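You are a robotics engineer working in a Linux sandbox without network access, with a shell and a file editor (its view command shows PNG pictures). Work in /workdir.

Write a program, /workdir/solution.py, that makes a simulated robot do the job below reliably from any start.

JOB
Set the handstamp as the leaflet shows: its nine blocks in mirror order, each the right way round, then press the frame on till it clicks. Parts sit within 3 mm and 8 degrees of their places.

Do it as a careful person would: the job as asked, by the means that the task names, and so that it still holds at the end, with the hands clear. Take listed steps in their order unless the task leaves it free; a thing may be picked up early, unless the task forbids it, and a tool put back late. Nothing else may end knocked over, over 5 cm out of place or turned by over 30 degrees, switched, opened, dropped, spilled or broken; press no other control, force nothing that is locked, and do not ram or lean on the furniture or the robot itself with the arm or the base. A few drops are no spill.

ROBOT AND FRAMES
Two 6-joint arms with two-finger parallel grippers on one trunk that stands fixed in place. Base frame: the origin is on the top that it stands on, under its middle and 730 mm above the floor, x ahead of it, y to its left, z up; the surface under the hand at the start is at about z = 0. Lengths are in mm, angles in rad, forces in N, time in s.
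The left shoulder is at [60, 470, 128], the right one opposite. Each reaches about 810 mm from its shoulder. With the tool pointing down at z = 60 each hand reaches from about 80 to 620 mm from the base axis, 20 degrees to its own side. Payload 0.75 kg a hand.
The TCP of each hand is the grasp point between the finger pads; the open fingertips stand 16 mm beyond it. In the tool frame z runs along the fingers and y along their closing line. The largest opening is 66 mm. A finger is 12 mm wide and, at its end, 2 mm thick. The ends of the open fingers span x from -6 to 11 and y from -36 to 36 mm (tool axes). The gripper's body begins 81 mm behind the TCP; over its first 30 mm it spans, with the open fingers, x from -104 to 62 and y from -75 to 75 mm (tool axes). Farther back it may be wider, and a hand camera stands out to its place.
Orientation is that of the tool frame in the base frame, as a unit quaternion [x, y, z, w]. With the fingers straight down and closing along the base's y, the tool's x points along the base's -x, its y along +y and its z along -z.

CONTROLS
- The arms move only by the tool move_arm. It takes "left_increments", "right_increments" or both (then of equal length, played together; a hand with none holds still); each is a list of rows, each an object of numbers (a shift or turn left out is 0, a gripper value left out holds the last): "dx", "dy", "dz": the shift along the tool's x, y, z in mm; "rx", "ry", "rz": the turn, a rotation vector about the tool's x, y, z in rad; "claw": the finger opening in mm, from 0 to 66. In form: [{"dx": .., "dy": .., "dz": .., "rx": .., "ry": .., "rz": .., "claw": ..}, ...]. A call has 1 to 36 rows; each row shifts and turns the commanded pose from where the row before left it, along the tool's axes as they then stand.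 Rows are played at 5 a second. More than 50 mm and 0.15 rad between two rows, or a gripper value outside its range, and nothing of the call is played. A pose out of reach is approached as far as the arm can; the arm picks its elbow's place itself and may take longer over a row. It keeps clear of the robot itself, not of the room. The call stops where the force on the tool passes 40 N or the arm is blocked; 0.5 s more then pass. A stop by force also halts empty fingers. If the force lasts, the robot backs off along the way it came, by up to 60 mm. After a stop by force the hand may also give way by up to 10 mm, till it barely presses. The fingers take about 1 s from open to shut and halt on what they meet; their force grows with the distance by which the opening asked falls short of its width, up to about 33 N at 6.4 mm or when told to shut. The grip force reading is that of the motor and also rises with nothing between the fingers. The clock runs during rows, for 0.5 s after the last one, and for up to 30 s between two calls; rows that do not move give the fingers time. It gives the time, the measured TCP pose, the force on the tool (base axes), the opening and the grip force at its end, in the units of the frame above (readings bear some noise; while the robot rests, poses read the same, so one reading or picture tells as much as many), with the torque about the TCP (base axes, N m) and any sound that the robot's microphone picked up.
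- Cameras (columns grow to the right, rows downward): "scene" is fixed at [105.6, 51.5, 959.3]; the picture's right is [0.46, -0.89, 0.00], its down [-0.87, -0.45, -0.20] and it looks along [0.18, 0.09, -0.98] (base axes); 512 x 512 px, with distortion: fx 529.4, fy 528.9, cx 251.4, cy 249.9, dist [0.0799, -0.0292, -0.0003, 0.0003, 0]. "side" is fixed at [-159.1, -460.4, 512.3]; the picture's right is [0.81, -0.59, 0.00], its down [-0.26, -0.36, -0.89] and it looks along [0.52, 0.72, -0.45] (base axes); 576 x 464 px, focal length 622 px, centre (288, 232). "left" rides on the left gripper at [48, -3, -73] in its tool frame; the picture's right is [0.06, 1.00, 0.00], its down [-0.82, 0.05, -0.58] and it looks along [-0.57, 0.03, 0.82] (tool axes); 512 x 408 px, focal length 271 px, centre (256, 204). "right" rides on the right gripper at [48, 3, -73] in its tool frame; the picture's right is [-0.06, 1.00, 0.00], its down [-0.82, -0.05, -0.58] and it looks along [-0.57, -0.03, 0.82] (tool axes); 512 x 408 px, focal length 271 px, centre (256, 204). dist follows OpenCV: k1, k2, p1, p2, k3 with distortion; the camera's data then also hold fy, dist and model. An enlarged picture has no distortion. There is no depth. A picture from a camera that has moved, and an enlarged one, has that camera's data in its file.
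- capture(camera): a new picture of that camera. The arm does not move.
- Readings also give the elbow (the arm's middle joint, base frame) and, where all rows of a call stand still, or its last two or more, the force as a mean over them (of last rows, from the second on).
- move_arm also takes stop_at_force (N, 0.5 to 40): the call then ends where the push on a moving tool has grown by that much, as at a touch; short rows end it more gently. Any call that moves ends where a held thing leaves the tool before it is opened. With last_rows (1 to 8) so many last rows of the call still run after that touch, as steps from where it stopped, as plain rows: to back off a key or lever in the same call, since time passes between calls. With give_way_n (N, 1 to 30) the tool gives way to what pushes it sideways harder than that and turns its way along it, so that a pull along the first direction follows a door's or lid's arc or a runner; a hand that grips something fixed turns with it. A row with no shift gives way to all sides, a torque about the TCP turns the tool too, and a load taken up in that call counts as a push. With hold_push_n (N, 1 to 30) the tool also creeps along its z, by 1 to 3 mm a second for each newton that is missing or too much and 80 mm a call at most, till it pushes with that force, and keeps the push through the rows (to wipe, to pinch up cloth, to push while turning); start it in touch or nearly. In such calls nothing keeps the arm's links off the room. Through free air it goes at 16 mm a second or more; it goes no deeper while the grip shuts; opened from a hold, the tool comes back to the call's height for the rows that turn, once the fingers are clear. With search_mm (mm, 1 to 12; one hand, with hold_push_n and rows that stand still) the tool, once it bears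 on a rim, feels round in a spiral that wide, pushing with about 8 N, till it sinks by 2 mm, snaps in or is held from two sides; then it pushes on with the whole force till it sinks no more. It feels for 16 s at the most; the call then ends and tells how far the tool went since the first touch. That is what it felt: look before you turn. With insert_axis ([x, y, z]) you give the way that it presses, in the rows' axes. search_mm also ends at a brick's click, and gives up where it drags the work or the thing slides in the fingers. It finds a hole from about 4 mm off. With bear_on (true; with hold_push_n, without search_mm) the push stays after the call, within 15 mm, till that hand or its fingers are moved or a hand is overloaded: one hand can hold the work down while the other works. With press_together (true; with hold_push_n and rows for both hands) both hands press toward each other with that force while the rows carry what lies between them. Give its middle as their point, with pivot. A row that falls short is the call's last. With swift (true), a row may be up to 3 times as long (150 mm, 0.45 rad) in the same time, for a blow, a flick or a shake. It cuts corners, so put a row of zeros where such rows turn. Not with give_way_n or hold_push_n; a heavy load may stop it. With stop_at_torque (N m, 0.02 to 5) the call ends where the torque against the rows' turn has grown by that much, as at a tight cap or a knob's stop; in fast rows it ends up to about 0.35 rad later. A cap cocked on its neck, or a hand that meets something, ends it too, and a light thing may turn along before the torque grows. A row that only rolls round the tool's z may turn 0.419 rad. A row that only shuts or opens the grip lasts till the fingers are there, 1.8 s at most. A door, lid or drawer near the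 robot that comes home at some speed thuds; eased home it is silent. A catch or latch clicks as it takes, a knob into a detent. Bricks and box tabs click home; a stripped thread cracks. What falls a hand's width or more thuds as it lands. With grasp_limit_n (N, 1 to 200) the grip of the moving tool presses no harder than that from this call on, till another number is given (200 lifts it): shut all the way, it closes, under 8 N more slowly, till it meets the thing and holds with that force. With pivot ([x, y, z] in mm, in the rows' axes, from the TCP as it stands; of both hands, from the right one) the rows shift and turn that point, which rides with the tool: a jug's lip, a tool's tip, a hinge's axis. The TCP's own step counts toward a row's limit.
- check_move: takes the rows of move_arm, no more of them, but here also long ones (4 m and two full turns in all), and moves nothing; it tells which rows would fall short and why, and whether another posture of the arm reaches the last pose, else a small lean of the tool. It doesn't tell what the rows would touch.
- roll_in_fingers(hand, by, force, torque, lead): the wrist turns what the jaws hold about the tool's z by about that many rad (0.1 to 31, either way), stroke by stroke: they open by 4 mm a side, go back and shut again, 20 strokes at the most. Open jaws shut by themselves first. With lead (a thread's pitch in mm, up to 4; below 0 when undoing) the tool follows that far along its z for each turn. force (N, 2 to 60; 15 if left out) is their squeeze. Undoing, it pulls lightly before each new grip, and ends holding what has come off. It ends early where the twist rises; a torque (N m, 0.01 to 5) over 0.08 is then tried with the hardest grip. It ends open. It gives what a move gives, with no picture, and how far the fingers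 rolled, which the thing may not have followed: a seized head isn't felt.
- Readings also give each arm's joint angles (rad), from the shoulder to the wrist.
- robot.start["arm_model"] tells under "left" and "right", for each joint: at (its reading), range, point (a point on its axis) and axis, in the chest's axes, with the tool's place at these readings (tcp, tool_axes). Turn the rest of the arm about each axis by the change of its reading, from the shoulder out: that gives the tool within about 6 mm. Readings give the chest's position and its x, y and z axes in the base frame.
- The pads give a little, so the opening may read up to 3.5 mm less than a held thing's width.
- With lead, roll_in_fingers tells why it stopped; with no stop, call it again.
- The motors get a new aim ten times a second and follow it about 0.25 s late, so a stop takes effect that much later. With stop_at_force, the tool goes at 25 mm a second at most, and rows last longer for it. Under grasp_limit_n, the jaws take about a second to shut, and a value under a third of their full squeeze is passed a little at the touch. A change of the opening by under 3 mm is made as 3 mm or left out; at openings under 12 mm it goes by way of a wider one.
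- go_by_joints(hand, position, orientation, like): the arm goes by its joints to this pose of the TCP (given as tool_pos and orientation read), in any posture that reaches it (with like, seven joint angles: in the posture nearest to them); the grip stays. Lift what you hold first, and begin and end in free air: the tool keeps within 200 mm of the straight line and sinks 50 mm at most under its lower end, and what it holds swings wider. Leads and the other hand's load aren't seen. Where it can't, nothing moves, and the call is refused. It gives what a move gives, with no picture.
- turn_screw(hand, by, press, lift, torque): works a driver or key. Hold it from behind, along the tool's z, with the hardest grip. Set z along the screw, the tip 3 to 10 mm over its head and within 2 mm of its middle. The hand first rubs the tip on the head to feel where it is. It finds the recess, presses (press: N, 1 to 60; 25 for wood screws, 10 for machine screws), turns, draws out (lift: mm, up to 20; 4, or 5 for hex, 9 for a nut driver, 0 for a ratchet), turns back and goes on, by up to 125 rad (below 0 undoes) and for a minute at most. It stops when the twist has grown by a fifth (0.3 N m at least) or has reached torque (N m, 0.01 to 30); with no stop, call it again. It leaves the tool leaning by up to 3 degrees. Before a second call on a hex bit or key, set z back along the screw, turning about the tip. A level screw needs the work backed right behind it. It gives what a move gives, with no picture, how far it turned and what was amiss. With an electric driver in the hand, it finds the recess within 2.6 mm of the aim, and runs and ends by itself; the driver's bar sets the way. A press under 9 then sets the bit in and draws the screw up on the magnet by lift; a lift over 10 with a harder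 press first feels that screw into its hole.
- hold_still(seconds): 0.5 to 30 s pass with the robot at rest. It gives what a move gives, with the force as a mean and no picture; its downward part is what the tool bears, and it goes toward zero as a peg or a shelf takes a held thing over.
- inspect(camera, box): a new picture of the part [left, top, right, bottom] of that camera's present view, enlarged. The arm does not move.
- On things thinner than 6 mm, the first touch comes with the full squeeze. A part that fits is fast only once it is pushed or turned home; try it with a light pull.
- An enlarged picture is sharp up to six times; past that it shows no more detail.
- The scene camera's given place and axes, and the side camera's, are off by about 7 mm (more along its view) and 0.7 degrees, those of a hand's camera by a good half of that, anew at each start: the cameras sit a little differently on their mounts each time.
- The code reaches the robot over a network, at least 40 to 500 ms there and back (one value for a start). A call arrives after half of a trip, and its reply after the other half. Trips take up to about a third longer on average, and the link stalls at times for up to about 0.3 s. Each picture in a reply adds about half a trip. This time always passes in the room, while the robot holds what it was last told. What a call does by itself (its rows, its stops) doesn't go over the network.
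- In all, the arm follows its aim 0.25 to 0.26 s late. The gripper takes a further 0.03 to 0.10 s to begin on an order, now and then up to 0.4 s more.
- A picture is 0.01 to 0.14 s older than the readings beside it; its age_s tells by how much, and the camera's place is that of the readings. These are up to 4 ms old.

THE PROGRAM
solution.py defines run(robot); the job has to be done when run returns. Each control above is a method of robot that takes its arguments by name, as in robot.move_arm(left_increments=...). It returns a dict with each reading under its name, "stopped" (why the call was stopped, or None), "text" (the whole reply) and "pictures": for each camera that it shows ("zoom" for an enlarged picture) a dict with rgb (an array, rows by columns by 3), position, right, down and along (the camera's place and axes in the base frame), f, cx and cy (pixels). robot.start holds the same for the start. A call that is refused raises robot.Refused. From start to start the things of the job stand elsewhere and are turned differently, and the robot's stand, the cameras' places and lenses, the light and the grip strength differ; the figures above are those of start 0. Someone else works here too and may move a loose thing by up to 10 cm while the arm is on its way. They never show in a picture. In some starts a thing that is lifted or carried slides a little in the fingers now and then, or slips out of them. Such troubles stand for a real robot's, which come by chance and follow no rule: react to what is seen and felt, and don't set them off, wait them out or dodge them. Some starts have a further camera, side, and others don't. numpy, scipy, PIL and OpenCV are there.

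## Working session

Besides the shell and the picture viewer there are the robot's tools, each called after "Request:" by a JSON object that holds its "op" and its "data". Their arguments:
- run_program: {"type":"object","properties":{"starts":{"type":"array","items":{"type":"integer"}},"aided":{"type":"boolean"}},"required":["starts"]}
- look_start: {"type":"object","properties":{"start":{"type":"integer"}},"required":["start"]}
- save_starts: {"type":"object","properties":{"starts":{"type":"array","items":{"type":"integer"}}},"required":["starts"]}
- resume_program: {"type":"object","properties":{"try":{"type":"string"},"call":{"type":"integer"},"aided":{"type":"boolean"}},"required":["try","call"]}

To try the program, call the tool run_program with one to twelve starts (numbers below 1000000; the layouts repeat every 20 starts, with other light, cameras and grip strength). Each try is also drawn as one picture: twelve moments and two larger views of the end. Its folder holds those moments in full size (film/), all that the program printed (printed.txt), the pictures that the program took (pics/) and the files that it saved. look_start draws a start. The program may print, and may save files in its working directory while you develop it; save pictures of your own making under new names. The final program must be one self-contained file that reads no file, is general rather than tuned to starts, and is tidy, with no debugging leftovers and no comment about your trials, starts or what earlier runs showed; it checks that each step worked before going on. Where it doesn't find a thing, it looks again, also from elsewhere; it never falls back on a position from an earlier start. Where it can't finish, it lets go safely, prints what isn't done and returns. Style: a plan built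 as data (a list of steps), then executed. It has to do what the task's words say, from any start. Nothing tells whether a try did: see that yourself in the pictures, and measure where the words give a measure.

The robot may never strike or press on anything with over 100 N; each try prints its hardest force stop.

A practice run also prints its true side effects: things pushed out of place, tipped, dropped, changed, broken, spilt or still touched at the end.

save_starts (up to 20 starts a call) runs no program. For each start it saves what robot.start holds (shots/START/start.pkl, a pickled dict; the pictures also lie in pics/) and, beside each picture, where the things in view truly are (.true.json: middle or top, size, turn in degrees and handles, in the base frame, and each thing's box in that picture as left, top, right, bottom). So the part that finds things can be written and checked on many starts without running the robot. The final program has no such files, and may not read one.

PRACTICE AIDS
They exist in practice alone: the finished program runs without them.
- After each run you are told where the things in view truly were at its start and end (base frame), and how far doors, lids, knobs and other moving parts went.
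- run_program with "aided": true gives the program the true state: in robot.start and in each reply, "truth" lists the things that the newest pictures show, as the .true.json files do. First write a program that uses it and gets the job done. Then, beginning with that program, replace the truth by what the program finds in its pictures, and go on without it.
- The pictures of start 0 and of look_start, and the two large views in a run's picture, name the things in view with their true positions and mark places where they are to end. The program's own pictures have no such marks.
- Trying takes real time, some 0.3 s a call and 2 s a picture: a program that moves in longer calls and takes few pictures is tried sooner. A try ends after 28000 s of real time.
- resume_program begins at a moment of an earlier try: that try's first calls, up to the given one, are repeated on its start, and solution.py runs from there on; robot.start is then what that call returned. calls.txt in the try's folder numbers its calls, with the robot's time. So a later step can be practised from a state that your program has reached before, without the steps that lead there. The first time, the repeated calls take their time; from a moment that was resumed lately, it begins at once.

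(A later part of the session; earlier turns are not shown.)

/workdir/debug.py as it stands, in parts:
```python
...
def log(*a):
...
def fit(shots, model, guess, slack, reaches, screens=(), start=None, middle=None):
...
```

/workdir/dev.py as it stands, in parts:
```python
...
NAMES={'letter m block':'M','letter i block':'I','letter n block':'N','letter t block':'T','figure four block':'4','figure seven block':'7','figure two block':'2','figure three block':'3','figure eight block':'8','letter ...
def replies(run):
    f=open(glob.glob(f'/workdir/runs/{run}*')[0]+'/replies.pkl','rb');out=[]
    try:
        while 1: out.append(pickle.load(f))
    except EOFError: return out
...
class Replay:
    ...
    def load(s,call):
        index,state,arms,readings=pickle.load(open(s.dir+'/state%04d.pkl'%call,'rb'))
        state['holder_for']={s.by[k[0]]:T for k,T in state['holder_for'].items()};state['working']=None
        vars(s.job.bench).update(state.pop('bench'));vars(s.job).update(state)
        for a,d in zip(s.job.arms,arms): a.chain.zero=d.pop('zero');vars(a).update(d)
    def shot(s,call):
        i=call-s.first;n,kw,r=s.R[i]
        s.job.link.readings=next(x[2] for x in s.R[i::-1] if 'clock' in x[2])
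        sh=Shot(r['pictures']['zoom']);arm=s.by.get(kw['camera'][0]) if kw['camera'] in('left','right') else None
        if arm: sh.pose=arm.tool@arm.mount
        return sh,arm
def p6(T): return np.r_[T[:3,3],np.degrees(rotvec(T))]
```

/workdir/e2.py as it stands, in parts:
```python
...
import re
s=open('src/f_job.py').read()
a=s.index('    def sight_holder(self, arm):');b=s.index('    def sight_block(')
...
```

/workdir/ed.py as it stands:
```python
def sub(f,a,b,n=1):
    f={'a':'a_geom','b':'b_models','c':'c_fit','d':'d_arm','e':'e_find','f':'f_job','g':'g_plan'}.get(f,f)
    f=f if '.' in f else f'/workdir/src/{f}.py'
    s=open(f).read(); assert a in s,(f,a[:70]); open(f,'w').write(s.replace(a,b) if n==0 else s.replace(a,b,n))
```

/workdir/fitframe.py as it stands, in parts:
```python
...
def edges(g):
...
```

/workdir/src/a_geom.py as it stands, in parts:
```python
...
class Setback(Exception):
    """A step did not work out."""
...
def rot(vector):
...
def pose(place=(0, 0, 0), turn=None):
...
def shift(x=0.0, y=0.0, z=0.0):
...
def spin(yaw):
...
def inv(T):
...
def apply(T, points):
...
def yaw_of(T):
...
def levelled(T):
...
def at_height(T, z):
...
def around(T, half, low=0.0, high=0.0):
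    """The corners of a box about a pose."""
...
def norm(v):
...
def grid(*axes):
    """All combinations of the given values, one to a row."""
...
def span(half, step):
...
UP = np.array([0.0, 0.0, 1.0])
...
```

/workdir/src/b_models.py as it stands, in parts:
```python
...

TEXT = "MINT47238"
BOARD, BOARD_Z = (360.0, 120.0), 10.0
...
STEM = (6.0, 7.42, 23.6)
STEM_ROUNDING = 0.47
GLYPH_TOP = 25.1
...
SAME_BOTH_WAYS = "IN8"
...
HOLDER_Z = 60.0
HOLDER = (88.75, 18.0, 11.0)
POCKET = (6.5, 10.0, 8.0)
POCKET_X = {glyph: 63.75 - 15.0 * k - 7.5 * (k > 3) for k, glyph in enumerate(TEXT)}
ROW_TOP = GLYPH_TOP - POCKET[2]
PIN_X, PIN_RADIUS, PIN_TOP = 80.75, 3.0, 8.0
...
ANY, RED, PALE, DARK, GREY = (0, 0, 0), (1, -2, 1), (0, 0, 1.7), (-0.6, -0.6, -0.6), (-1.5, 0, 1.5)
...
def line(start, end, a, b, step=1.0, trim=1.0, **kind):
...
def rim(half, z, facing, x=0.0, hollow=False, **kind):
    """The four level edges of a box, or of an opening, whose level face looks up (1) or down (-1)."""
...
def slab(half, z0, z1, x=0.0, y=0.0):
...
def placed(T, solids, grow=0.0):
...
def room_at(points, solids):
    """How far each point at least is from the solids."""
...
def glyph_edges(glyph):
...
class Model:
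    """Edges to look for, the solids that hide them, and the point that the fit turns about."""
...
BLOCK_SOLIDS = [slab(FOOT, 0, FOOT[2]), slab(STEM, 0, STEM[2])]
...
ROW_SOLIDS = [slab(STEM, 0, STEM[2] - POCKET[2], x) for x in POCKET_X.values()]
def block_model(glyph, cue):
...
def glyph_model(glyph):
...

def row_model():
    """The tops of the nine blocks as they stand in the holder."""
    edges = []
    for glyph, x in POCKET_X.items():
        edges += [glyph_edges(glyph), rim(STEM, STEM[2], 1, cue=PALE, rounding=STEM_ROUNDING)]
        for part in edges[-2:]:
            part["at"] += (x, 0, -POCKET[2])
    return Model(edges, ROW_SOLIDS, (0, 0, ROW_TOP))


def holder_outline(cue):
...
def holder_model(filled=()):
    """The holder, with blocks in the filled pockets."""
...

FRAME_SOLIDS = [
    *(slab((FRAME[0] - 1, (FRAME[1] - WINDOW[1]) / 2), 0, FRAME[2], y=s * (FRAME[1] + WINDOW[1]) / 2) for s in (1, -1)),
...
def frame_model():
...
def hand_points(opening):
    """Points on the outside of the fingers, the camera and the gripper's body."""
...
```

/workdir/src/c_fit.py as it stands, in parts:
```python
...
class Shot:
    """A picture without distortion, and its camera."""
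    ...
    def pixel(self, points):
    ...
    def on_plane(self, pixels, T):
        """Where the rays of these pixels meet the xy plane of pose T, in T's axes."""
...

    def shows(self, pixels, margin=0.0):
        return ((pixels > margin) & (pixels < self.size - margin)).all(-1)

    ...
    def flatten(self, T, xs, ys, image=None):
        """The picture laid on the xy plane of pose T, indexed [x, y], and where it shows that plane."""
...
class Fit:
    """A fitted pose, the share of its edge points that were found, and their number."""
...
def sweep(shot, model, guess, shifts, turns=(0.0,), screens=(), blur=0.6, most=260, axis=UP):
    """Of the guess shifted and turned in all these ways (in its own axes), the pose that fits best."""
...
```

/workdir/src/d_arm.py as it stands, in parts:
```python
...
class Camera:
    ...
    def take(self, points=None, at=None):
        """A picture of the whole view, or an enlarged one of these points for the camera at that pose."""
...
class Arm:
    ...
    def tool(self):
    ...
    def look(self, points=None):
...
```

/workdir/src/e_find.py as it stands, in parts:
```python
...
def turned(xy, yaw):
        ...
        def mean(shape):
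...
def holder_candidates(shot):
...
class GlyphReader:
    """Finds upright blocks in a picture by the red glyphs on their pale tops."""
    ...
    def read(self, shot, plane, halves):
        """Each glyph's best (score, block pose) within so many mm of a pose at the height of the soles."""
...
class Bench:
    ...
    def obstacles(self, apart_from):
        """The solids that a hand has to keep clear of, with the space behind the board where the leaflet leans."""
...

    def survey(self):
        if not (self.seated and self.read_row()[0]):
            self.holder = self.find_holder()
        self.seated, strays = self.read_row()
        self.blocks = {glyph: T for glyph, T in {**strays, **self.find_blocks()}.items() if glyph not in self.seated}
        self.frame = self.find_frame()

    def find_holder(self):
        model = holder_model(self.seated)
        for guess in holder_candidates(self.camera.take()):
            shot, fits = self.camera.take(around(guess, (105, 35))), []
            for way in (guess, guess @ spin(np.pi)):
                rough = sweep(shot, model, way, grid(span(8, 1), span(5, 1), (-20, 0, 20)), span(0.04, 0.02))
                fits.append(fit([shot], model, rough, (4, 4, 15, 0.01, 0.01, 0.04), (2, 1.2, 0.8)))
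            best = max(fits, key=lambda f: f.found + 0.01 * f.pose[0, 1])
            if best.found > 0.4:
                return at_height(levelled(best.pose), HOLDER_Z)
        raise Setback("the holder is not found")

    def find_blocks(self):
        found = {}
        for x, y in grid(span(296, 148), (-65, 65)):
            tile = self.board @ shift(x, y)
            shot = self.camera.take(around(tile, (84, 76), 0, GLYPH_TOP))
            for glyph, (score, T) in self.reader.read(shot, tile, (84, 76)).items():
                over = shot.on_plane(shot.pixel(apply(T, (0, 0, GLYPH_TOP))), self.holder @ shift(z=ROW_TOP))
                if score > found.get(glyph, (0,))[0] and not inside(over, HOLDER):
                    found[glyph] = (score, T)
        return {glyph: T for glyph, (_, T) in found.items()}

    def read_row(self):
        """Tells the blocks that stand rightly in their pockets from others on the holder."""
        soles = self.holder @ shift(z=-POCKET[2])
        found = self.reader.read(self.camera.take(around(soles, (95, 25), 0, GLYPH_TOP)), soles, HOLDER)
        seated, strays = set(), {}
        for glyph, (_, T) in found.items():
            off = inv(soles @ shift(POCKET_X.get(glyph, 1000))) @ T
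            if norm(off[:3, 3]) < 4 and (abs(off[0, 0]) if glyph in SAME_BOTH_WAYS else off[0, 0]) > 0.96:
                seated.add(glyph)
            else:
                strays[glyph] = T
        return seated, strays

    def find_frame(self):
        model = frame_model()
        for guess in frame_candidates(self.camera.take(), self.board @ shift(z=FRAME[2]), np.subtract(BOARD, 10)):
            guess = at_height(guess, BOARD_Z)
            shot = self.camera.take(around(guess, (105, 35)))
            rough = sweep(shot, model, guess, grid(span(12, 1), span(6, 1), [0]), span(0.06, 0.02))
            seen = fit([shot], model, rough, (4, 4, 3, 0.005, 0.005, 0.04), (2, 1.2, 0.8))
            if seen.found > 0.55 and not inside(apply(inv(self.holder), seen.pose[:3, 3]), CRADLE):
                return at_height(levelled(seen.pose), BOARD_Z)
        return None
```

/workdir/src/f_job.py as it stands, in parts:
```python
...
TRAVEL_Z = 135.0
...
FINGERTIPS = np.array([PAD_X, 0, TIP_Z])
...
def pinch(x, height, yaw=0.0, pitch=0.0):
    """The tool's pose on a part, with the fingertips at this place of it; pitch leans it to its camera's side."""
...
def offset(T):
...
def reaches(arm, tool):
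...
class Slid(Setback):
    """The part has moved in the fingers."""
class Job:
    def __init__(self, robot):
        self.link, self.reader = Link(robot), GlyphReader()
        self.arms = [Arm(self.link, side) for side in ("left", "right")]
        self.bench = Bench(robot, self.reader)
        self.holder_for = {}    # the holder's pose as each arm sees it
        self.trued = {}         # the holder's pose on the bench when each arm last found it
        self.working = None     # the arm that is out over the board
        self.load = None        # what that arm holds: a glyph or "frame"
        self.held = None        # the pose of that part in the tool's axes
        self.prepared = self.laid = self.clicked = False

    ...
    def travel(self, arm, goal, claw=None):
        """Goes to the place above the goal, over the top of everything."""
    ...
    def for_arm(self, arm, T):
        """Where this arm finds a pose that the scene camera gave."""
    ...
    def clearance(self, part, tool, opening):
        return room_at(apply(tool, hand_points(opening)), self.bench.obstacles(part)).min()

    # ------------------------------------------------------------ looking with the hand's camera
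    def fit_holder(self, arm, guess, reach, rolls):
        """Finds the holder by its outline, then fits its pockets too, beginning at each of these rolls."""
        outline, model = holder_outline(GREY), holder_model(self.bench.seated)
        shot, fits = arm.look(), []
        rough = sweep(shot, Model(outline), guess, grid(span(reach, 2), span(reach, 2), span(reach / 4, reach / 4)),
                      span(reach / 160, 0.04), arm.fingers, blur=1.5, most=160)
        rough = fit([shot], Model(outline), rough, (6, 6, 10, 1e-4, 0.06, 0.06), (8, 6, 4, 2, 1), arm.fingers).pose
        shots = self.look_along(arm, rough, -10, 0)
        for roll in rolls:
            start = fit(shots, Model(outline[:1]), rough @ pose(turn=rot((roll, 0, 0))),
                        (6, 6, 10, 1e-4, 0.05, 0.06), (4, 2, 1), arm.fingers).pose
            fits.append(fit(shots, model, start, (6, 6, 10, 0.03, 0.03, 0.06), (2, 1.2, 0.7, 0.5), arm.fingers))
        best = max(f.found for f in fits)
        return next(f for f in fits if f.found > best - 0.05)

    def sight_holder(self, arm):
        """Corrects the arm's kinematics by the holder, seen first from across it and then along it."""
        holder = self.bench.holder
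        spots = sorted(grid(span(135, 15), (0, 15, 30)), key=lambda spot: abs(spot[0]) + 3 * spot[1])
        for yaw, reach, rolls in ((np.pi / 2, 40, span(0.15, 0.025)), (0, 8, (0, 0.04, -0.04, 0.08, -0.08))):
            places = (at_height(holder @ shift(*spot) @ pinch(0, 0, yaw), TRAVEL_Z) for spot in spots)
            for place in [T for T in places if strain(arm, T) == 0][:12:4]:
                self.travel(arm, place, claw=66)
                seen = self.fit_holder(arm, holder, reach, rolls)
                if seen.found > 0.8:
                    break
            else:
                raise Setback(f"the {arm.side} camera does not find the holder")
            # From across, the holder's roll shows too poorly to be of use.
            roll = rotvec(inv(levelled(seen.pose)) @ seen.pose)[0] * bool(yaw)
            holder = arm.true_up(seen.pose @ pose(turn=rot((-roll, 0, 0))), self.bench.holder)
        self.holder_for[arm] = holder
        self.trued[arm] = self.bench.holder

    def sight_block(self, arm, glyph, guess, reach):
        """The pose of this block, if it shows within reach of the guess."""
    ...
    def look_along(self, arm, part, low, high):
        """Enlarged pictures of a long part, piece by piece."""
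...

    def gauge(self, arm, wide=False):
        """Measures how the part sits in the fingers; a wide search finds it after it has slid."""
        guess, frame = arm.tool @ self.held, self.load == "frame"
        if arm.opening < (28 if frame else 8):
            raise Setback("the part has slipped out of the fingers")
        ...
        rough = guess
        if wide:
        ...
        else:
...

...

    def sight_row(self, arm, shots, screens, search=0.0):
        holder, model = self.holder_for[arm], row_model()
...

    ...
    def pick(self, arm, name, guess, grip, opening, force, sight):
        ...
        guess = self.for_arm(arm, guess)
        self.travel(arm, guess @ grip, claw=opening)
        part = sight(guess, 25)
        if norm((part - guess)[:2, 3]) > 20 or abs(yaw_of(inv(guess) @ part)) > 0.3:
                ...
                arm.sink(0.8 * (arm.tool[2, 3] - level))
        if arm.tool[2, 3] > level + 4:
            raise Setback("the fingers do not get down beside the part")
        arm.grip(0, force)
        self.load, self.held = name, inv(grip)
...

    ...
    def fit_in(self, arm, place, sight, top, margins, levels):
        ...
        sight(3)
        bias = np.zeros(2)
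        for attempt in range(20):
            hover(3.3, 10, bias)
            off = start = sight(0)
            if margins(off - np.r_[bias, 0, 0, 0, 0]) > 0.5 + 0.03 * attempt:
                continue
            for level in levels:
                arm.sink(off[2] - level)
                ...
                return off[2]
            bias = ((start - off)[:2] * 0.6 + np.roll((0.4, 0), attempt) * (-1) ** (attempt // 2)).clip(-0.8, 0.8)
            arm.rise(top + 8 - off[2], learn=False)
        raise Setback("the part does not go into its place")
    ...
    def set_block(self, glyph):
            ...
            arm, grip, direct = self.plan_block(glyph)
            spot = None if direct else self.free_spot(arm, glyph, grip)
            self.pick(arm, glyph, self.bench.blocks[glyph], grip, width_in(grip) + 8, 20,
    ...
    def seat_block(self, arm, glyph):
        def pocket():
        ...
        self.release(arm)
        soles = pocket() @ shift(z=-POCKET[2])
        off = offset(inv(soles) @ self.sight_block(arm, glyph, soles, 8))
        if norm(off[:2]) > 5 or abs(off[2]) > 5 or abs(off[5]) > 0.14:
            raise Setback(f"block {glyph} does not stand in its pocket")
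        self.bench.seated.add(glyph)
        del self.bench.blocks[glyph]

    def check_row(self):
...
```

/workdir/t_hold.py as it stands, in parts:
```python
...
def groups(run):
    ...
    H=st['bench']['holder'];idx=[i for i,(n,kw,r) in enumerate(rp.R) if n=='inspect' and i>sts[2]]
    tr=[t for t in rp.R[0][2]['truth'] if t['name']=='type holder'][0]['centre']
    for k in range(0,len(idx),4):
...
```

View /workdir/v/a.png

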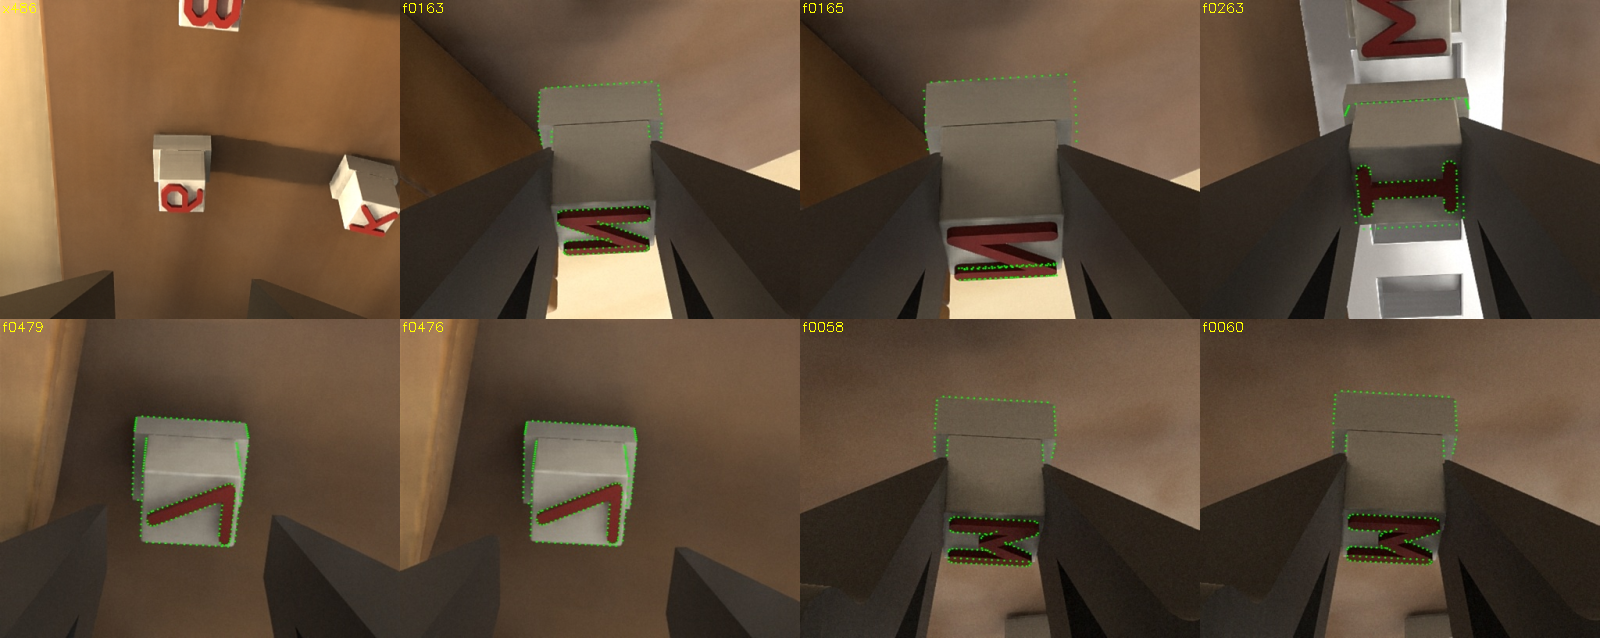

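```bash
cd /workdir && grep "c6[012][0-9] " runs/021_start105/log.txt | grep -vi " truth [MINT2384fKA6]" | cut -c1-190 | head -50; grep "c2[5-9][0-9] \|c30[0-9] " runs/021_start100/log.txt | grep -v " truth \|approach" | cut -c1-100 | head -50
```

```text
 908.8 c600   sink 1.4 [232.84  61.54  79.04] F [0.1, -1.7, 1.6] 
 910.5 c601   grip 0 20 (14.0, 19.0) 
 912.9 c602 truth 7 [220.  58.  90. -90.   0.]
 912.9 c603   gauge l held [-0.3  -0.13 12.    0.6   0.33  0.22] gauge:0.97/1.00/123
 912.9 c603 > seat_block l 7
 915.0 c604 truth 7 [220.  58. 119. -91.   0.]
 916.6 c605 truth 7 [220.  55. 122. -90.   1.]
 916.6 c606   sight_pocket l 6 off [ 3.02  0.72 48.61 -0.4  -0.47 -0.22] H [-64.6  235.25  59.82   2.45   0.01   0.22] t_pocket:0.97/0.97/60 t_pocket:0.77/0.00/141 t_pocket:0.70/0.00/128 t_p
 919.1 c607 truth 7 [225.  61. 114. -90.   2.]
 921.1 c608 truth 7 [220.  58.  94. -89.   1.]
 921.1 c608   approach 20 miss [ 0.64 -0.36  0.97 -0.2  -0.08  0.24] 
 921.1 c609   sight_pocket l 3 off [ 2.47  0.48 21.13  0.33 -0.26  0.36] H [-66.64 234.18  59.65   2.2    0.09   0.11] t_pocket:0.98/0.98/61 t_pocket:0.75/0.00/103 t_pocket:0.77/0.00/110 t_p
 923.2 c610 truth 7 [226.  63.  86. -90.   2.]
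 925.2 c611 truth 7 [219.  61.  76. -90.   1.]
 925.2 c611   approach 10 miss [-0.82  0.18 -0.21 -0.06  0.04 -0.07] 
 925.2 c612   sight_pocket l 0 off [ 6.33 -0.76  2.98  0.25  0.03  0.13] H [-73.08 233.4   59.78   1.92  -0.    -0.09] t_pocket:1.00/1.00/62 t_pocket:0.72/0.00/83 t_pocket:0.72/0.00/83 t_poc
 927.2 c613 truth 7 [223.  68.  87. -90.   1.]
 930.9 c615 truth 7 [219.  65.  78. -90.   1.]
 930.9 c615   approach 10 miss [-0.85 -1.69  1.91 -0.68 -0.04  0.02] 
 930.9 c616   sight_pocket l 0 off [ 8.21 -0.88  5.55  0.19 -0.77 -0.07] H [-79.28 233.52  59.41   1.78   0.1    0.02] t_pocket:0.98/0.98/61 t_pocket:0.73/0.00/93 t_pocket:0.73/0.00/93 t_poc
 932.9 c617 truth 7 [222.  71.  89. -90.   1.]
 936.6 c619 truth 7 [223.  73.  89. -89.   1.]
 938.6 c620 truth 7 [220.  68.  81. -90.   3.]
 938.6 c620   approach 10 miss [-0.11 -4.74  5.15 -1.2  -0.16 -0.31] 
 938.6 c621   sight_pocket l 0 off [ 8.88 -0.21  8.24  0.05 -1.23 -0.23] H [-82.84 233.82  59.56   1.89   0.12  -0.02] t_pocket:0.98/0.98/61 t_pocket:0.77/0.00/111 t_pocket:0.77/0.00/111 t_p
 940.6 c622 truth 7 [226.  80.  87. -90.   3.]
 942.6 c623 truth 7 [221.  75.  76. -90.   4.]
 942.6 c623   approach 10 miss [ 0.65 -1.08 -0.17 -0.14 -0.4  -0.11] 
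 942.6 c624   sight_pocket l 0 off [ 5.92 -1.11  3.15  0.7  -0.1   0.14] H [-87.58 235.62  59.56   1.58   0.09  -0.27] t_pocket:1.00/1.00/62 t_pocket:0.66/0.00/82 t_pocket:0.66/0.00/82 t_poc
 944.6 c625 truth 7 [230.  81.  89. -90.   4.]
 946.5 c626 truth 7 [222.  78.  79. -90.   5.]
 946.5 c626   approach 10 miss [-0.01 -2.65  2.84 -0.62 -0.15  0.04] 
 946.5 c627   sight_pocket l 0 off [ 6.68 -0.27  5.98  0.19 -0.53  0.07] H [-91.3  236.07  59.65   1.55   0.01  -0.28] t_pocket:0.98/0.98/61 t_pocket:0.72/0.00/94 t_pocket:0.72/0.00/94 t_poc
 948.6 c628 truth 7 [227.  87.  85. -90.   6.]
 950.6 c629 truth 7 [223.  84.  76. -90.   6.]
 950.6 c629   approach 10 miss [-0.1   0.29 -0.38 -0.    0.04 -0.21] 
 325.5 c251   sight_block l T 8 d [-0.73  0.65 -0.2   0.12] tip [ 0.72 -0.23 30.92 -0.08 -0.04 -0.03
 328.4 c252   sink 18.1 [254.3  302.79  39.25] F [1.2, -0.7, 2.8] 
 330.2 c253   grip 0 20 (14.0, 19.6) 
 332.6 c255   gauge l held [-0.91  0.21 13.29  1.17  7.49  0.28] gauge:0.91/1.00/97
 332.6 c255 > seat_block l T
 338.6 c258   sight_pocket l 6 off [ 1.17  0.32 44.82 -0.49 -0.12  0.15] H [-86.04 273.49  60.54  -3
 342.6 c261   sight_pocket l 3 off [ 0.63 -0.55 16.2  -0.72  0.1  -0.07] H [-85.94 274.79  60.15  -2
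 346.6 c264   sight_pocket l 0 off [ 0.31 -0.03  3.52 -0.51 -0.04 -0.  ] H [-86.43 275.34  59.85  -2
 348.7 c265   sink 8.0 [277.36  81.69  88.66] F [1.0, -2.0, 16.3] 
 348.7 c266   sight_pocket l 0 off [ 0.8   0.65  0.43 -0.55 -0.43 -0.12] H [-86.38 275.36  59.49  -2
 354.4 c270   sight_pocket l 0 off [-0.14 -0.76  3.32 -0.59 -0.23  0.1 ] H [-86.41 275.35  59.48  -1
 356.6 c271   sink 7.8 [276.68  81.03  88.37] F [-0.2, -0.6, 13.8] 
 356.6 c272   sight_pocket l 0 off [ 1.35 -0.08  0.38 -0.88 -0.66 -0.08] H [-86.31 275.74  59.22  -1
 362.2 c276   sight_pocket l 0 off [-0.35  0.64  3.2  -0.15 -0.02 -0.14] H [-86.49 275.32  59.12  -0
 366.2 c279   sight_pocket l 0 off [-0.39 -0.34  3.25  0.08 -0.11 -0.1 ] H [-86.7  275.47  59.16  -0
 368.3 c280   sink 7.8 [275.42  82.61  88.45] F [0.1, -2.4, 15.0] 
 368.3 c281   sight_pocket l 0 off [-0.36 -0.44  0.83  0.   -0.07  0.  ] H [-86.57 275.45  58.88  -0
 374.0 c285   sight_pocket l 0 off [-0.25 -0.26  2.09 -0.61  0.27  0.16] H [-86.56 275.22  59.02  -0
 376.0 c286   sink 6.6 [276.37  81.53  88.36] F [1.2, -1.3, 11.7] 
 376.0 c287   sight_pocket l 0 off [ 0.66  0.47  0.43 -0.17 -0.35 -0.06] H [-86.34 275.63  59.18  -0
 381.7 c291   sight_pocket l 0 off [ 0.02  0.29  4.77  0.19 -0.17 -0.05] H [-86.73 275.35  58.96  -0
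 385.6 c294   sight_pocket l 0 off [-0.22 -0.63  3.02 -0.12  0.02  0.1 ] H [-86.84 275.34  58.9   -0
 387.8 c295   sink 7.5 [275.43  82.03  88.04] F [-0.1, -2.0, 13.8] 
 387.8 c296   sight_pocket l 0 off [ 0.44 -0.31  0.47 -0.03 -0.27  0.05] H [-86.7  275.67  58.83  -0
 393.5 c300   sight_pocket l 0 off [-0.98  0.31  2.56  0.04 -0.14 -0.1 ] H [-86.56 275.56  58.96  -0
 395.4 c301   sink 7.1 [275.9   82.96  88.17] F [0.2, -0.7, 13.1] 
 395.4 c302   sight_pocket l 0 off [-0.63  0.25  0.64  0.3  -0.1  -0.14] H [-86.6  275.6   58.79  -0
 401.1 c306   sight_pocket l 0 off [ 0.03  0.12  3.66  0.18  0.24 -0.09] H [-86.64 275.31  58.89  -0
 403.2 c307   sink 8.2 [276.03  81.14  87.77] F [0.9, -3.1, 15.8] 
 403.2 c308 SETBACK sight_pocket block T has moved in the fingers t_pocket:0.97/0.97/56
```

```bash
cd /workdir && cat > t_scene.py <<'E'
from dev import *
rd=GlyphReader()
def on_level(shot,T,z):
    return shift(*shot.on_plane(shot.pixel(T[:3,3]),shift(z=z))[:2],z)@spin(yaw_of(T))
def hm(cue,filled=()):
    m=holder_model(filled);n=len(holder_outline(ANY)[0]);m.edges['cue'][:n]=cue
    return m
for d in sorted(glob.glob('runs/019*')+glob.glob('runs/020*')+glob.glob('runs/021*')):
    f=open(d+'/replies.pkl','rb');R=[pickle.load(f) for _ in range(22)]
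    tr={NAMES.get(t['name'],t['name']):t for t in R[0][2]['truth']}
    S=[Shot(r['pictures']['zoom']) for n,kw,r in R if n=='inspect' and kw['camera']=='scene']
    h=tr['type holder']['centre'];true=shift(h[0],h[1],60)@spin(-np.pi/2)
    P,E_=[],[]
    for s in S[2:12]:
        c=s.on_plane(s.size/2,shift(z=35))
        for g,(sc,T) in rd.read(s,shift(c[0],c[1],10),(90,90)).items():
            if g in tr and norm(T[:2,3]-tr[g]['centre'][:2])<40: P.append([1,*(np.array(tr[g]['centre'][:2])-h[:2])]);E_.append(T[:2,3]-tr[g]['centre'][:2])
    P=np.array(P);A=np.linalg.lstsq(np.vstack([P,np.diag([0,30,30])]),np.vstack([E_,np.zeros((3,2))]),rcond=None)[0]
    guess=holder_candidates(S[0])[0];guess=guess if guess[0,1]>0 else guess@spin(np.pi)
    out=[]
    for cue in (ANY,PALE):
        m=hm(cue);s=S[1]
        rough=sweep(s,m,guess,grid(span(8,1),span(5,1),(-20,0,20)),span(.04,.02))
        F=fit([s],m,rough,(4,4,15,.01,.01,.04),(2,1.2,.8))
        out.append('%.2f z%3.0f old %s new %s'%(F.found,F.pose[2,3],(F.pose[:2,3]-h[:2]-A[0]).round(1),(on_level(s,F.pose,60)[:2,3]-h[:2]-A[0]).round(1)))
    m=Model(holder_outline(PALE)[:1]);rough=sweep(s,m,guess,grid(span(8,1),span(5,1),(-20,0,20)),span(.04,.02));F=fit([s],m,rough,(4,4,15,.01,.01,.04),(2,1.2,.8))
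    out.append('%.2f z%3.0f %s'%(F.found,F.pose[2,3],(on_level(s,F.pose,60)[:2,3]-h[:2]-A[0]).round(1)))
    col=lambda T,ys:np.median(np.log(S[0].flatten(T@shift(z=-50),span(300,10),ys)[0]+12).reshape(-1,3),0)
    mid=col(guess,span(45,5));diffs=[norm(col(T,np.arange(75,166,10))-mid) for T in (guess,guess@spin(np.pi))]
    print(d[5:],A[0].round(),' | '.join(out),np.round(diffs,2),flush=True)
E
python3 t_scene.py; grep -h "sight_pocket . 0" runs/021_start10[078]/log.txt runs/019*/log.txt | sed 's/.*off \[//; s/\].*//' | awk '{d=sqrt($1*$1+$2*$2); if(d>2)print d}' | sort -n | tail -5
```

```text
019_start4 [-3. -3.] 0.82 z 51 old [1.4 0.3] new [-0.1 -0.2] | 0.83 z 51 old [1.4 0.3] new [-0.1 -0.2] | 1.00 z 48 [ 0.1 -0. ] [0.23 1.36]
019_start6 [-6. 12.] 0.93 z 64 old [-1.  -0.3] new [-0.  -0.3] | 0.91 z 64 old [-1.2 -0.3] new [-0.  -0.3] | 1.00 z 59 [ 0.1 -0.2] [0.08 1.04]
020_start0 [3. 8.] 0.86 z 78 old [-3.6 -1.3] new [-0.3 -0.4] | 0.86 z 78 old [-3.7 -1.3] new [-0.3 -0.4] | 1.00 z 74 [-0.2 -0.2] [0.07 1.03]
020_start13 [  3. -12.] 0.88 z 84 old [5.2 2.8] new [-0.  1.] | 0.88 z 84 old [5.2 2.9] new [-0.  1.] | 1.00 z 78 [-0.1  0.8] [0.04 0.96]
020_start19 [8. 6.] 0.91 z 77 old [-3.9  1.1] new [-0.3 -0. ] | 0.91 z 76 old [-3.8  1.1] new [-0.3 -0. ] | 1.00 z 68 [-0.1 -0.1] [0.06 1.11]
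020_start25 [  5. -10.] 0.90 z 67 old [-3.1  0. ] new [-0.4 -0.1] | 0.88 z 67 old [-2.9  0. ] new [-0.3 -0.1] | 1.00 z 65 [-0.2 -0. ] [0.1  1.06]
020_start4 [-3. -3.] 0.82 z 51 old [1.4 0.3] new [-0.1 -0.1] | 0.83 z 51 old [1.4 0.3] new [-0.1 -0.2] | 1.00 z 48 [ 0.1 -0. ] [0.23 1.36]
020_start6 [-6. 12.] 0.93 z 64 old [-1.  -0.3] new [-0.  -0.3] | 0.91 z 64 old [-1.2 -0.3] new [-0.  -0.3] | 1.00 z 59 [ 0.1 -0.2] [0.08 1.04]
021_start100 [9. 0.] 0.77 z 83 old [-1.8  8.3] new [-0.2  2.4] | 0.77 z 83 old [-1.8  8.4] new [-0.2  2.4] | 1.00 z 80 [0.  0.1] [0.1  1.15]
021_start101 [10. -6.] 0.76 z 80 old [-6.3 -5.9] new [-0.1 -1.3] | 0.76 z 81 old [-6.3 -5.9] new [-0.1 -1.3] | 1.00 z 77 [-0.1  0.9] [0.11 1.08]
021_start102 [13.  3.] 0.73 z 81 old [-1.4 -5.6] new [-0.3 -2.3] | 0.73 z 81 old [-1.4 -5.6] new [-0.3 -2.3] | 1.00 z 80 [-0.2 -0.9] [0.18 1.08]
021_start105 [-18. -16.] 0.70 z 80 old [-0.4  6.3] new [0.2 3.1] | 0.70 z 80 old [-0.4  6.2] new [0.2 3.1] | 0.99 z 79 [0.3 1.8] [0.08 1.16]
021_start107 [10. -0.] 0.87 z 63 old [-1.1  0.4] new [-0.5  0.2] | 0.91 z 65 old [-1.4  0.4] new [-0.5  0.2] | 1.00 z 57 [-0.3  0.1] [0.07 1.04]
021_start108 [11.  9.] 0.90 z 78 old [3.2 3.6] new [-0.  -0.1] | 0.90 z 79 old [3.2 3.6] new [-0.  -0.1] | 1.00 z 72 [-0.1 -0.2] [0.03 1.03]
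2.00422
2.30411
2.38002
2.41944
```

```bash
cd /workdir && cat > e3.py <<'E'
from ed import sub
s=open('src/e_find.py').read()
a=s.index('    def survey(self):');b=s.index('    def find_blocks(')
s=s[:a]+'''    def survey(self):
        """Finds all parts anew. A block counts as seated till it shows elsewhere."""
        row = self.read_row() if self.seated else {}
        if not any(self.in_pocket(glyph, T, 2.5) for glyph, T in row.items()):
            self.holder = self.find_holder()
            row = self.read_row()
        self.blocks = {**row, **self.find_blocks()}
        self.seated -= {glyph for glyph, T in self.blocks.items() if not self.in_pocket(glyph, T, 6)}
        self.blocks = {glyph: T for glyph, T in self.blocks.items() if glyph not in self.seated}
        self.frame = self.find_frame()

    def in_pocket(self, glyph, T, within):
        off = inv(self.holder @ shift(POCKET_X.get(glyph, np.inf))) @ T if glyph in TEXT else shift(np.inf)
        return norm(off[:2, 3]) < within and (abs(off[0, 0]) if glyph in SAME_BOTH_WAYS else off[0, 0]) > 0.96

    def find_holder(self):
        model, whole = holder_model(self.seated, PALE, pockets=False), self.camera.take()

        def colour(T, ys):
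            patch = whole.flatten(T @ shift(z=BOARD_Z - HOLDER_Z), span(300, 10), ys)[0]
            return np.median(np.log(patch + 12), axis=(0, 1))

        for guess in holder_candidates(whole):
            shot = self.camera.take(around(guess, (105, 35)))
            rough = sweep(shot, model, guess, grid(span(8, 1), span(5, 1), (-20, 0, 20)), span(0.04, 0.02))
            seen = fit([shot], model, rough, (4, 4, 15, 0.01, 0.01, 0.04), (2, 1.2, 0.8))
            if seen.found > 0.8:
                # The board reaches far out behind the holder only; in doubt, the holder faces the robot.
                T = shot.at_level(seen.pose, HOLDER_Z)
                return min((T, T @ spin(np.pi)), key=lambda way: norm(
                    colour(way, np.arange(75, 166, 10)) - colour(way, span(45, 5))) - 0.2 * way[0, 1])
        raise Setback("the holder is not found")

'''+s[b:]
a=s.index('    def read_row(self):');b=s.index('    def find_frame(')
s=s[:a]+'''    def read_row(self):
        """The upright blocks on the holder."""
        soles = self.holder @ shift(z=-POCKET[2])
        found = self.reader.read(self.camera.take(around(soles, (95, 25), 0, GLYPH_TOP)), soles, HOLDER)
        return {glyph: T for glyph, (_, T) in found.items()}

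'''+s[b:]
s=s.replace("return at_height(levelled(seen.pose), BOARD_Z)","return shot.at_level(seen.pose, BOARD_Z)")
s=s.replace('''        off = inv(self.holder @ shift(POCKET_X.get(glyph, np.inf))) @ T if glyph in TEXT else shift(np.inf)
''','''        off = inv(self.holder @ shift(POCKET_X.get(glyph, 1000))) @ T
''')
open('src/e_find.py','w').write(s)
sub('c','''    def shows(self''','''    def at_level(self, T, z):
        """The level pose at this height that shows in the same place as T."""
        return shift(*self.on_plane(self.pixel(T[:3, 3]), shift(z=z))[:2], z) @ spin(yaw_of(T))

    def shows(self''')
s=open('src/b_models.py').read()
a=s.index('def row_model():');b=s.index('FRAME_SOLIDS = [')
s=s[:a]+'''def row_edges(glyphs):
    """The tops of these blocks as they stand in the holder."""
    edges = []
    for glyph in glyphs:
        edges += [glyph_edges(glyph), rim(STEM, STEM[2], 1, cue=PALE, rounding=STEM_ROUNDING)]
        for part in edges[-2:]:
            part["at"] += (POCKET_X[glyph], 0, -POCKET[2])
    return edges


def row_model():
    return Model(row_edges(TEXT), ROW_SOLIDS, (0, 0, ROW_TOP))


def holder_model(filled=(), cue=ANY, pockets=True, sides=False, glyphs=()):
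    """The holder with blocks in the filled pockets: its top's outline, and whichever other edges are asked for."""
    edges = [rim(HOLDER, 0, 1, step=1.5, cue=cue, crease=0.3), *row_edges(glyphs)]
    edges += [rim(POCKET, 0, 1, x, hollow=True, crease=0.4)
              for glyph, x in POCKET_X.items() if pockets and glyph not in filled]
    edges += [line((-55, y, -HOLDER[2]), (55, y, -HOLDER[2]), (0, np.sign(y), 0), -UP, step=3.0, cue=cue)
              for y in (HOLDER[1], -HOLDER[1]) if pockets or sides]
    solids = [slab((PIN_RADIUS + 0.5,) * 2, 0, PIN_TOP + 0.5, x) for x in (-PIN_X, PIN_X)]
    solids += [slab(STEM, 0, STEM[2] - POCKET[2], POCKET_X[glyph]) if glyph in glyphs else
               slab(np.add(STEM, 1), 0, ROW_TOP + 1, POCKET_X[glyph]) for glyph in filled]
    return Model(edges, solids, blend=0.2 * pockets)


'''+s[b:]
open('src/b_models.py','w').write(s)
s=open('src/f_job.py').read()
a=s.index('        outline, model = holder_outline');b=s.index('        best = max(f.found for f in fits)')
s=s[:a]+'''        seated, shot, fits = self.bench.seated, arm.look(), []
        outline = holder_model(seated, GREY, pockets=False, sides=True, glyphs=seated)
        top, whole = holder_model(seated, GREY, pockets=False, glyphs=seated), holder_model(seated, glyphs=seated)
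        rough = sweep(shot, outline, guess, grid(span(reach, 2), span(reach, 2), span(reach / 4, reach / 4)),
                      span(reach / 160, 0.04), arm.fingers, blur=1.5, most=160)
        rough = fit([shot], outline, rough, (6, 6, 10, 1e-4, 0.06, 0.06), (8, 6, 4, 2, 1), arm.fingers).pose
        shots = self.look_along(arm, rough, -10, ROW_TOP * bool(seated))
        for roll in rolls:
            start = fit(shots, top, rough @ pose(turn=rot((roll, 0, 0))), (6, 6, 10, 1e-4, 0.05, 0.06), (4, 2, 1),
                        arm.fingers).pose
            fits.append(fit(shots, whole, start, (6, 6, 10, 0.03, 0.03, 0.06), (2, 1.2, 0.7, 0.5), arm.fingers))
'''+s[b:]
open('src/f_job.py','w').write(s)
E
python3 e3.py && cat > t_hold3.py <<'E'
from dev import *
def test(run,state,calls,seated,guess=None):
    rp=Replay(run,state);J=rp.job;J.bench.seated=set(seated)
    for c in calls:
        S=[rp.shot(c+k) for k in range(4)];arm=S[0][1];it=iter([s for s,_ in S]);arm.look=lambda *a:next(it)
        across=abs((inv(J.bench.holder)@arm.tool)[0,0])<.5
        H=J.bench.holder if guess is None else guess
        F=J.fit_holder(arm,H if across else last,*((40,span(.15,.025)) if across else (8,(0,.04,-.04))));last=F.pose
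        print(run,c,arm.side,across,'%.2f %.2f'%(F.found,F.red),p6(inv(H)@F.pose))
import re
for run,seated in(('021_start100','MINT4723'),('021_start105','MINT4238'),('021_start101','MINT4')):
    L=open(glob.glob(f'runs/{run}')[0]+'/log.txt').read();cs=[int(c)-3 for c in re.findall(r'c(\d+)   fit_holder',L)];cs=[c for c in cs if c>490][:6]
    st=max(int(f[-8:-4]) for f in glob.glob(f'runs/{run}/state*') if int(f[-8:-4])<cs[0])
    test(run,st,cs,seated,shift(279,90,60)@spin(-np.pi/2) if '100' in run else None)
E
sed -i "s/state\['working'\]=None/state['working']=None;state['trued']={s.by[k[0]]:T for k,T in state.get('trued',{}).items()}/" dev.py; python3 t_hold3.py
```

```text
021_start100 505 right True 0.81 0.81 [ -8.28 -17.85   1.32   0.03   1.31   0.3 ]
021_start100 510 right True 0.85 0.81 [ -8.19 -17.9    0.24   0.02   1.37   0.18]
021_start100 515 right True 0.88 0.85 [ -8.03 -17.74   1.36   0.75   1.66   0.06]
021_start100 539 right True 0.73 0.73 [ -8.39 -19.35   0.92  -0.61   1.46   0.08]
021_start100 544 right True 0.74 0.72 [ -8.26 -19.32  -0.2   -0.57   1.38   0.07]
021_start100 549 right True 0.74 0.75 [ -8.67 -19.45   0.98  -0.68   1.54  -0.08]
021_start105 739 right True 0.78 0.88 [-16.51  -2.07  -0.57  -4.71   1.09   1.02]
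021_start105 744 right False 0.89 0.94 [-16.56  -1.97  -2.01  -5.7    0.31   0.33]
021_start105 751 left True 0.82 0.96 [-20.43  31.48   1.14   1.35   1.69   0.62]
021_start105 756 left False 0.81 0.83 [-20.98  32.39  -1.05   0.67   0.33  -0.04]
021_start101 500 right True 0.75 0.81 [-7.48  7.57  0.4   2.62  1.24 -0.89]
021_start101 505 right True 0.78 0.81 [-7.69  7.86  0.34  2.73  1.24 -0.57]
021_start101 510 right False 0.82 0.71 [-6.97  7.11 -0.29  2.22 -0.45 -0.94]
021_start101 517 left True 0.73 0.67 [-22.16   0.67   0.08  -0.03   0.97  -1.1 ]
021_start101 522 left True 0.77 0.81 [-22.18   0.69   0.25  -0.09   1.05  -1.05]
021_start101 527 left True 0.74 0.71 [-21.97  -0.35  -1.18  -0.59   1.25  -0.77]
```

```bash
cd /workdir && cat > t_cue.py <<'E'
from dev import *
import re
cues=[PALE,(-1,0,2.2),(-1.5,0,2.3),(-2,0,2.6)];out=[]
for run in ['021_start100','021_start101','021_start107','021_start108','019_start6']:
    rp=Replay(run);sts=sorted(int(f[-8:-4]) for f in glob.glob(rp.dir+'/state*'));g=None
    for l in open(rp.dir+'/log.txt'):
        m=re.search(r'> pick . (\w+)',l)
        if m: g=m.group(1)
        m=re.search(r'c(\d+)   gauge . held \[(.*?)\]',l)
        if m and g!='frame':
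            c=int(m.group(1));v=np.array(m.group(2).split(),float);rp.load(max(s for s in sts if s<c))
            held=inv(pose(v[:3],rot(np.radians(v[3:])))@pinch(0,0));s,arm=rp.shot(c);row=[]
            for cue in cues:
                model=block_model(g,cue);closing=inv(held)[:3,1];model.middle=apply(inv(held),FINGERTIPS-3*UP)
                F=fit([s],model,arm.tool@held@shift(.7,0,.7),np.r_[2-abs(closing),.015+.07*abs(closing)],(3,2,1,.6,.4),arm.fingers)
                row.append([F.found,norm((F.pose-arm.tool@held)[:3,3])])
            out.append(row)
out=np.array(out);print(len(out));print('mean',out[...,0].mean(0),'p10',np.percentile(out[...,0],10,axis=0),'min',out[...,0].min(0),'shift',out[...,1].mean(0),out[...,1].max(0))
E
python3 t_cue.py
```

```text
54
mean [0.95 0.96 0.95 0.93] p10 [0.9  0.91 0.89 0.86] min [0.83 0.88 0.82 0.77] shift [0.06 0.09 0.31 0.47] [1.45 1.9  5.93 5.97]
```

```bash
cd /workdir && cat > e4.py <<'E'
from ed import sub
sub('f','''        holder = self.bench.holder
        spots = sorted(''','''        holder, arm.chain.zero = self.bench.holder, arm.given.zero.copy()
        spots = sorted(''')
sub('f','''                if seen.found > 0.8:
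                    break
            else:
                raise Setback(f"the {arm.side} camera does not find the holder")''','''                if seen.found > (0.65 if self.bench.seated else 0.8):
                    break
            else:
                raise Setback(f"the {arm.side} camera does not find the holder")''')
s=open('src/f_job.py').read()
a=s.index('    def gauge(self, arm');b=s.index('    def sight_row(')
s=s[:a]+'''    def gauge(self, arm, slid=False):
        """Measures how the part sits in the fingers, searching widely if it has slid or does not show as expected."""
        guess, frame = arm.tool @ self.held, self.load == "frame"
        if arm.opening < (28 if frame else 8):
            raise Setback("the part has slipped out of the fingers")
        model, closing = frame_model() if frame else block_model(self.load, PALE), inv(self.held)[:3, 1]
        model.middle = apply(inv(self.held), FINGERTIPS - 3 * UP)
        slack = np.r_[2 - abs(closing), 0.015 + 0.07 * abs(closing)]

        def measure(rough):
            shots = self.look_along(arm, rough, -5, 15) if frame else [
                arm.look(around(rough, (16, 16), -4, GLYPH_TOP + 4))]
            return fit(shots, model, rough, slack, (3, 2, 1, 0.6, 0.4), arm.fingers)

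        seen = Fit(guess) if slid else measure(guess)
        if seen.found < 0.8:
            shot = arm.look(None if frame else around(guess, (22, 22), -10, GLYPH_TOP + 8))
            rough = sweep(shot, model, guess, grid(span(9, 0.6), [0], span(9, 0.6)) @ inv(self.held)[:3, :3].T,
                          span(0.5, 0.025 if frame else 0.05), arm.fingers, axis=closing)
            seen = max(seen, measure(rough), key=lambda f: f.found)
        if seen.found < (0.68 if seen.red > 0.85 else 0.78):
            raise Setback("the part is not held as it should be")
        self.held = inv(arm.tool) @ seen.pose

    def sight_pocket(self, arm, search=0.0):
        """The held block's shift and turn from the mouth of its pocket."""
        holder, x, block = self.holder_for[arm], POCKET_X[self.load], arm.tool @ self.held
        model = holder_model(self.bench.seated, glyphs=[glyph for glyph in self.bench.seated if POCKET_X[glyph] < x])
        shot = arm.look(np.vstack([around(holder @ shift(x - 14), (24, 21)), around(block, (8, 10), 0, GLYPH_TOP)]))
        seen = fit([shot], glyph_model(self.load), block, (3, 3, 0.01, 0.001, 0.001, 0.001), (3, 1.5, 0.8, 0.5),
                   arm.fingers)
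        if seen.red < 0.6 or norm((seen.pose - block)[:3, 3]) > 0.45:
            raise Slid(f"block {self.load} has moved in the fingers")
        screens, starts, seen = arm.fingers + placed(block, BLOCK_SOLIDS, 0.7), [holder], Fit(holder)
        if search:
            shifts = grid(span(search, 0.7), span(search, 0.7), span(4, 2))
            starts = [sweep(shot, model, holder, shifts, screens=screens), holder]
        for start in starts + [holder @ shift(*step) for step in grid(span(search + 2, 2), [0], (0, 3, -3))]:
            other = fit([shot], model, holder, (4, 4, 4, 0.02, 0.01, 0.03), (2, 1.2, 0.7, 0.5), screens, start, (x, 0, 0))
            seen = other if other.found > seen.found + 0.06 else seen
            if seen.found > 0.78:
                break
        if seen.found < 0.62:
            self.trued.pop(arm)
            raise Setback(f"the {arm.side} camera does not find the pocket")
        self.holder_for[arm] = seen.pose
        return offset(inv(seen.pose @ shift(x)) @ block)

    def is_seated(self, arm, glyph):
        """Looks from above whether the block stands down in its pocket, and notes that."""
        soles = self.holder_for[arm] @ shift(POCKET_X[glyph], 0, -POCKET[2])
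        off = offset(inv(soles) @ self.sight_block(arm, glyph, soles, 8))
        if norm(off[:2]) < 4.5 and abs(off[2]) < 5 and abs(off[5]) < 0.14:
            self.bench.seated.add(glyph)
            del self.bench.blocks[glyph]
        return glyph in self.bench.seated

'''+s[b:]
open('src/f_job.py','w').write(s)
sub('f','''        soles = pocket() @ shift(z=-POCKET[2])
        off = offset(inv(soles) @ self.sight_block(arm, glyph, soles, 8))
        if norm(off[:2]) > 5 or abs(off[2]) > 5 or abs(off[5]) > 0.14:
            raise Setback(f"block {glyph} does not stand in its pocket")
        self.bench.seated.add(glyph)
        del self.bench.blocks[glyph]
''','''        if not self.is_seated(arm, glyph):
            raise Setback(f"block {glyph} does not stand in its pocket")
''')
sub('f','''            spot = None if direct else''','''            if self.bench.in_pocket(glyph, self.bench.blocks[glyph], 6):
                self.travel(arm, self.for_arm(arm, self.bench.blocks[glyph]) @ grip, claw=23)
                if self.is_seated(arm, glyph):
                    return
            spot = None if direct else''')
sub('f','''        self.travel(arm, guess @ grip, claw=opening)
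''','''        above = guess @ grip @ shift(z=(guess @ grip)[2, 3] - TRAVEL_Z)
        self.travel(arm, above if reaches(arm, above) else guess @ grip, claw=opening)
''')
sub('f','''        if arm.tool[2, 3] > level + 4:
            raise Setback("the fingers do not get down beside the part")''','''        if arm.tool[2, 3] > level + 4:
            self.blocked.append(guess @ grip)
            raise Setback("the fingers do not get down beside the part")''')
sub('f','''        self.working = None     # the arm''','''        self.blocked = []       # grips to which the fingers did not get down
        self.working = None     # the arm''')
sub('f','''        return room_at(apply(tool, hand_points(opening)), self.bench.obstacles(part)).min()
''','''        """How far the hand stays from other things; less where it has met something before."""
        met = sum(norm((tool - T)[:2, 3]) < 25 and abs(tool[:3, 1] @ T[:3, 1]) > 0.9 for T in self.blocked)
        return room_at(apply(tool, hand_points(opening)), self.bench.obstacles(part)).min().clip(max=30 - 27 * bool(met)) - 2 * met
''')
sub('f','''            off = start = sight(0)
''','''            off = start = sight(0)
            if norm(off[:2] - bias) > 4.5:
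                raise Setback("the part does not line up with its place")
''')
sub('f','''        bias = np.zeros(2)
        for attempt in range(20):''','''        bias, landings = np.zeros(2), 0
        for attempt in range(24):''')
sub('f','''            bias = ((start - off)[:2] * 0.6 + np.roll((0.4, 0), attempt) * (-1) ** (attempt // 2)).clip(-0.8, 0.8)
''','''            landings += 1
            bias = ((start - off)[:2] * 0.6 * (landings < 3)).clip(-0.6, 0.6)
            bias += turned(np.array([0.2 + 0.13 * landings, 0]), 2.4 * landings)
''')
E
python3 e4.py && python3 build.py && python3 t_plan.py 2>&1 | tail -5
```

```text
15 Ml+11 Irxl Nr Tll 4r 7l 2l 3l 8r | F r  -34 59 90 5 t7
16 Ml+11 Ir+23 Nr Tl 4r 7l 2l 3l 8r | F r  -34 85 90 29 t6
17 Ml+23 Ir Nr Tl+11 4r 7l 2l 3l 8r | F l  -34 -91 -90 27 t6
18 Ml+11 Ir Nr+11 Tl 4r 7l 2l 3l 8r | F l  -34 -100 -90 20 t6
19 Ml+23 Ir Nr Tl+23 4r-15 7l+11 2l+11 3l+11 8r-15 | F r +11 -34 90 90 16 t5
```

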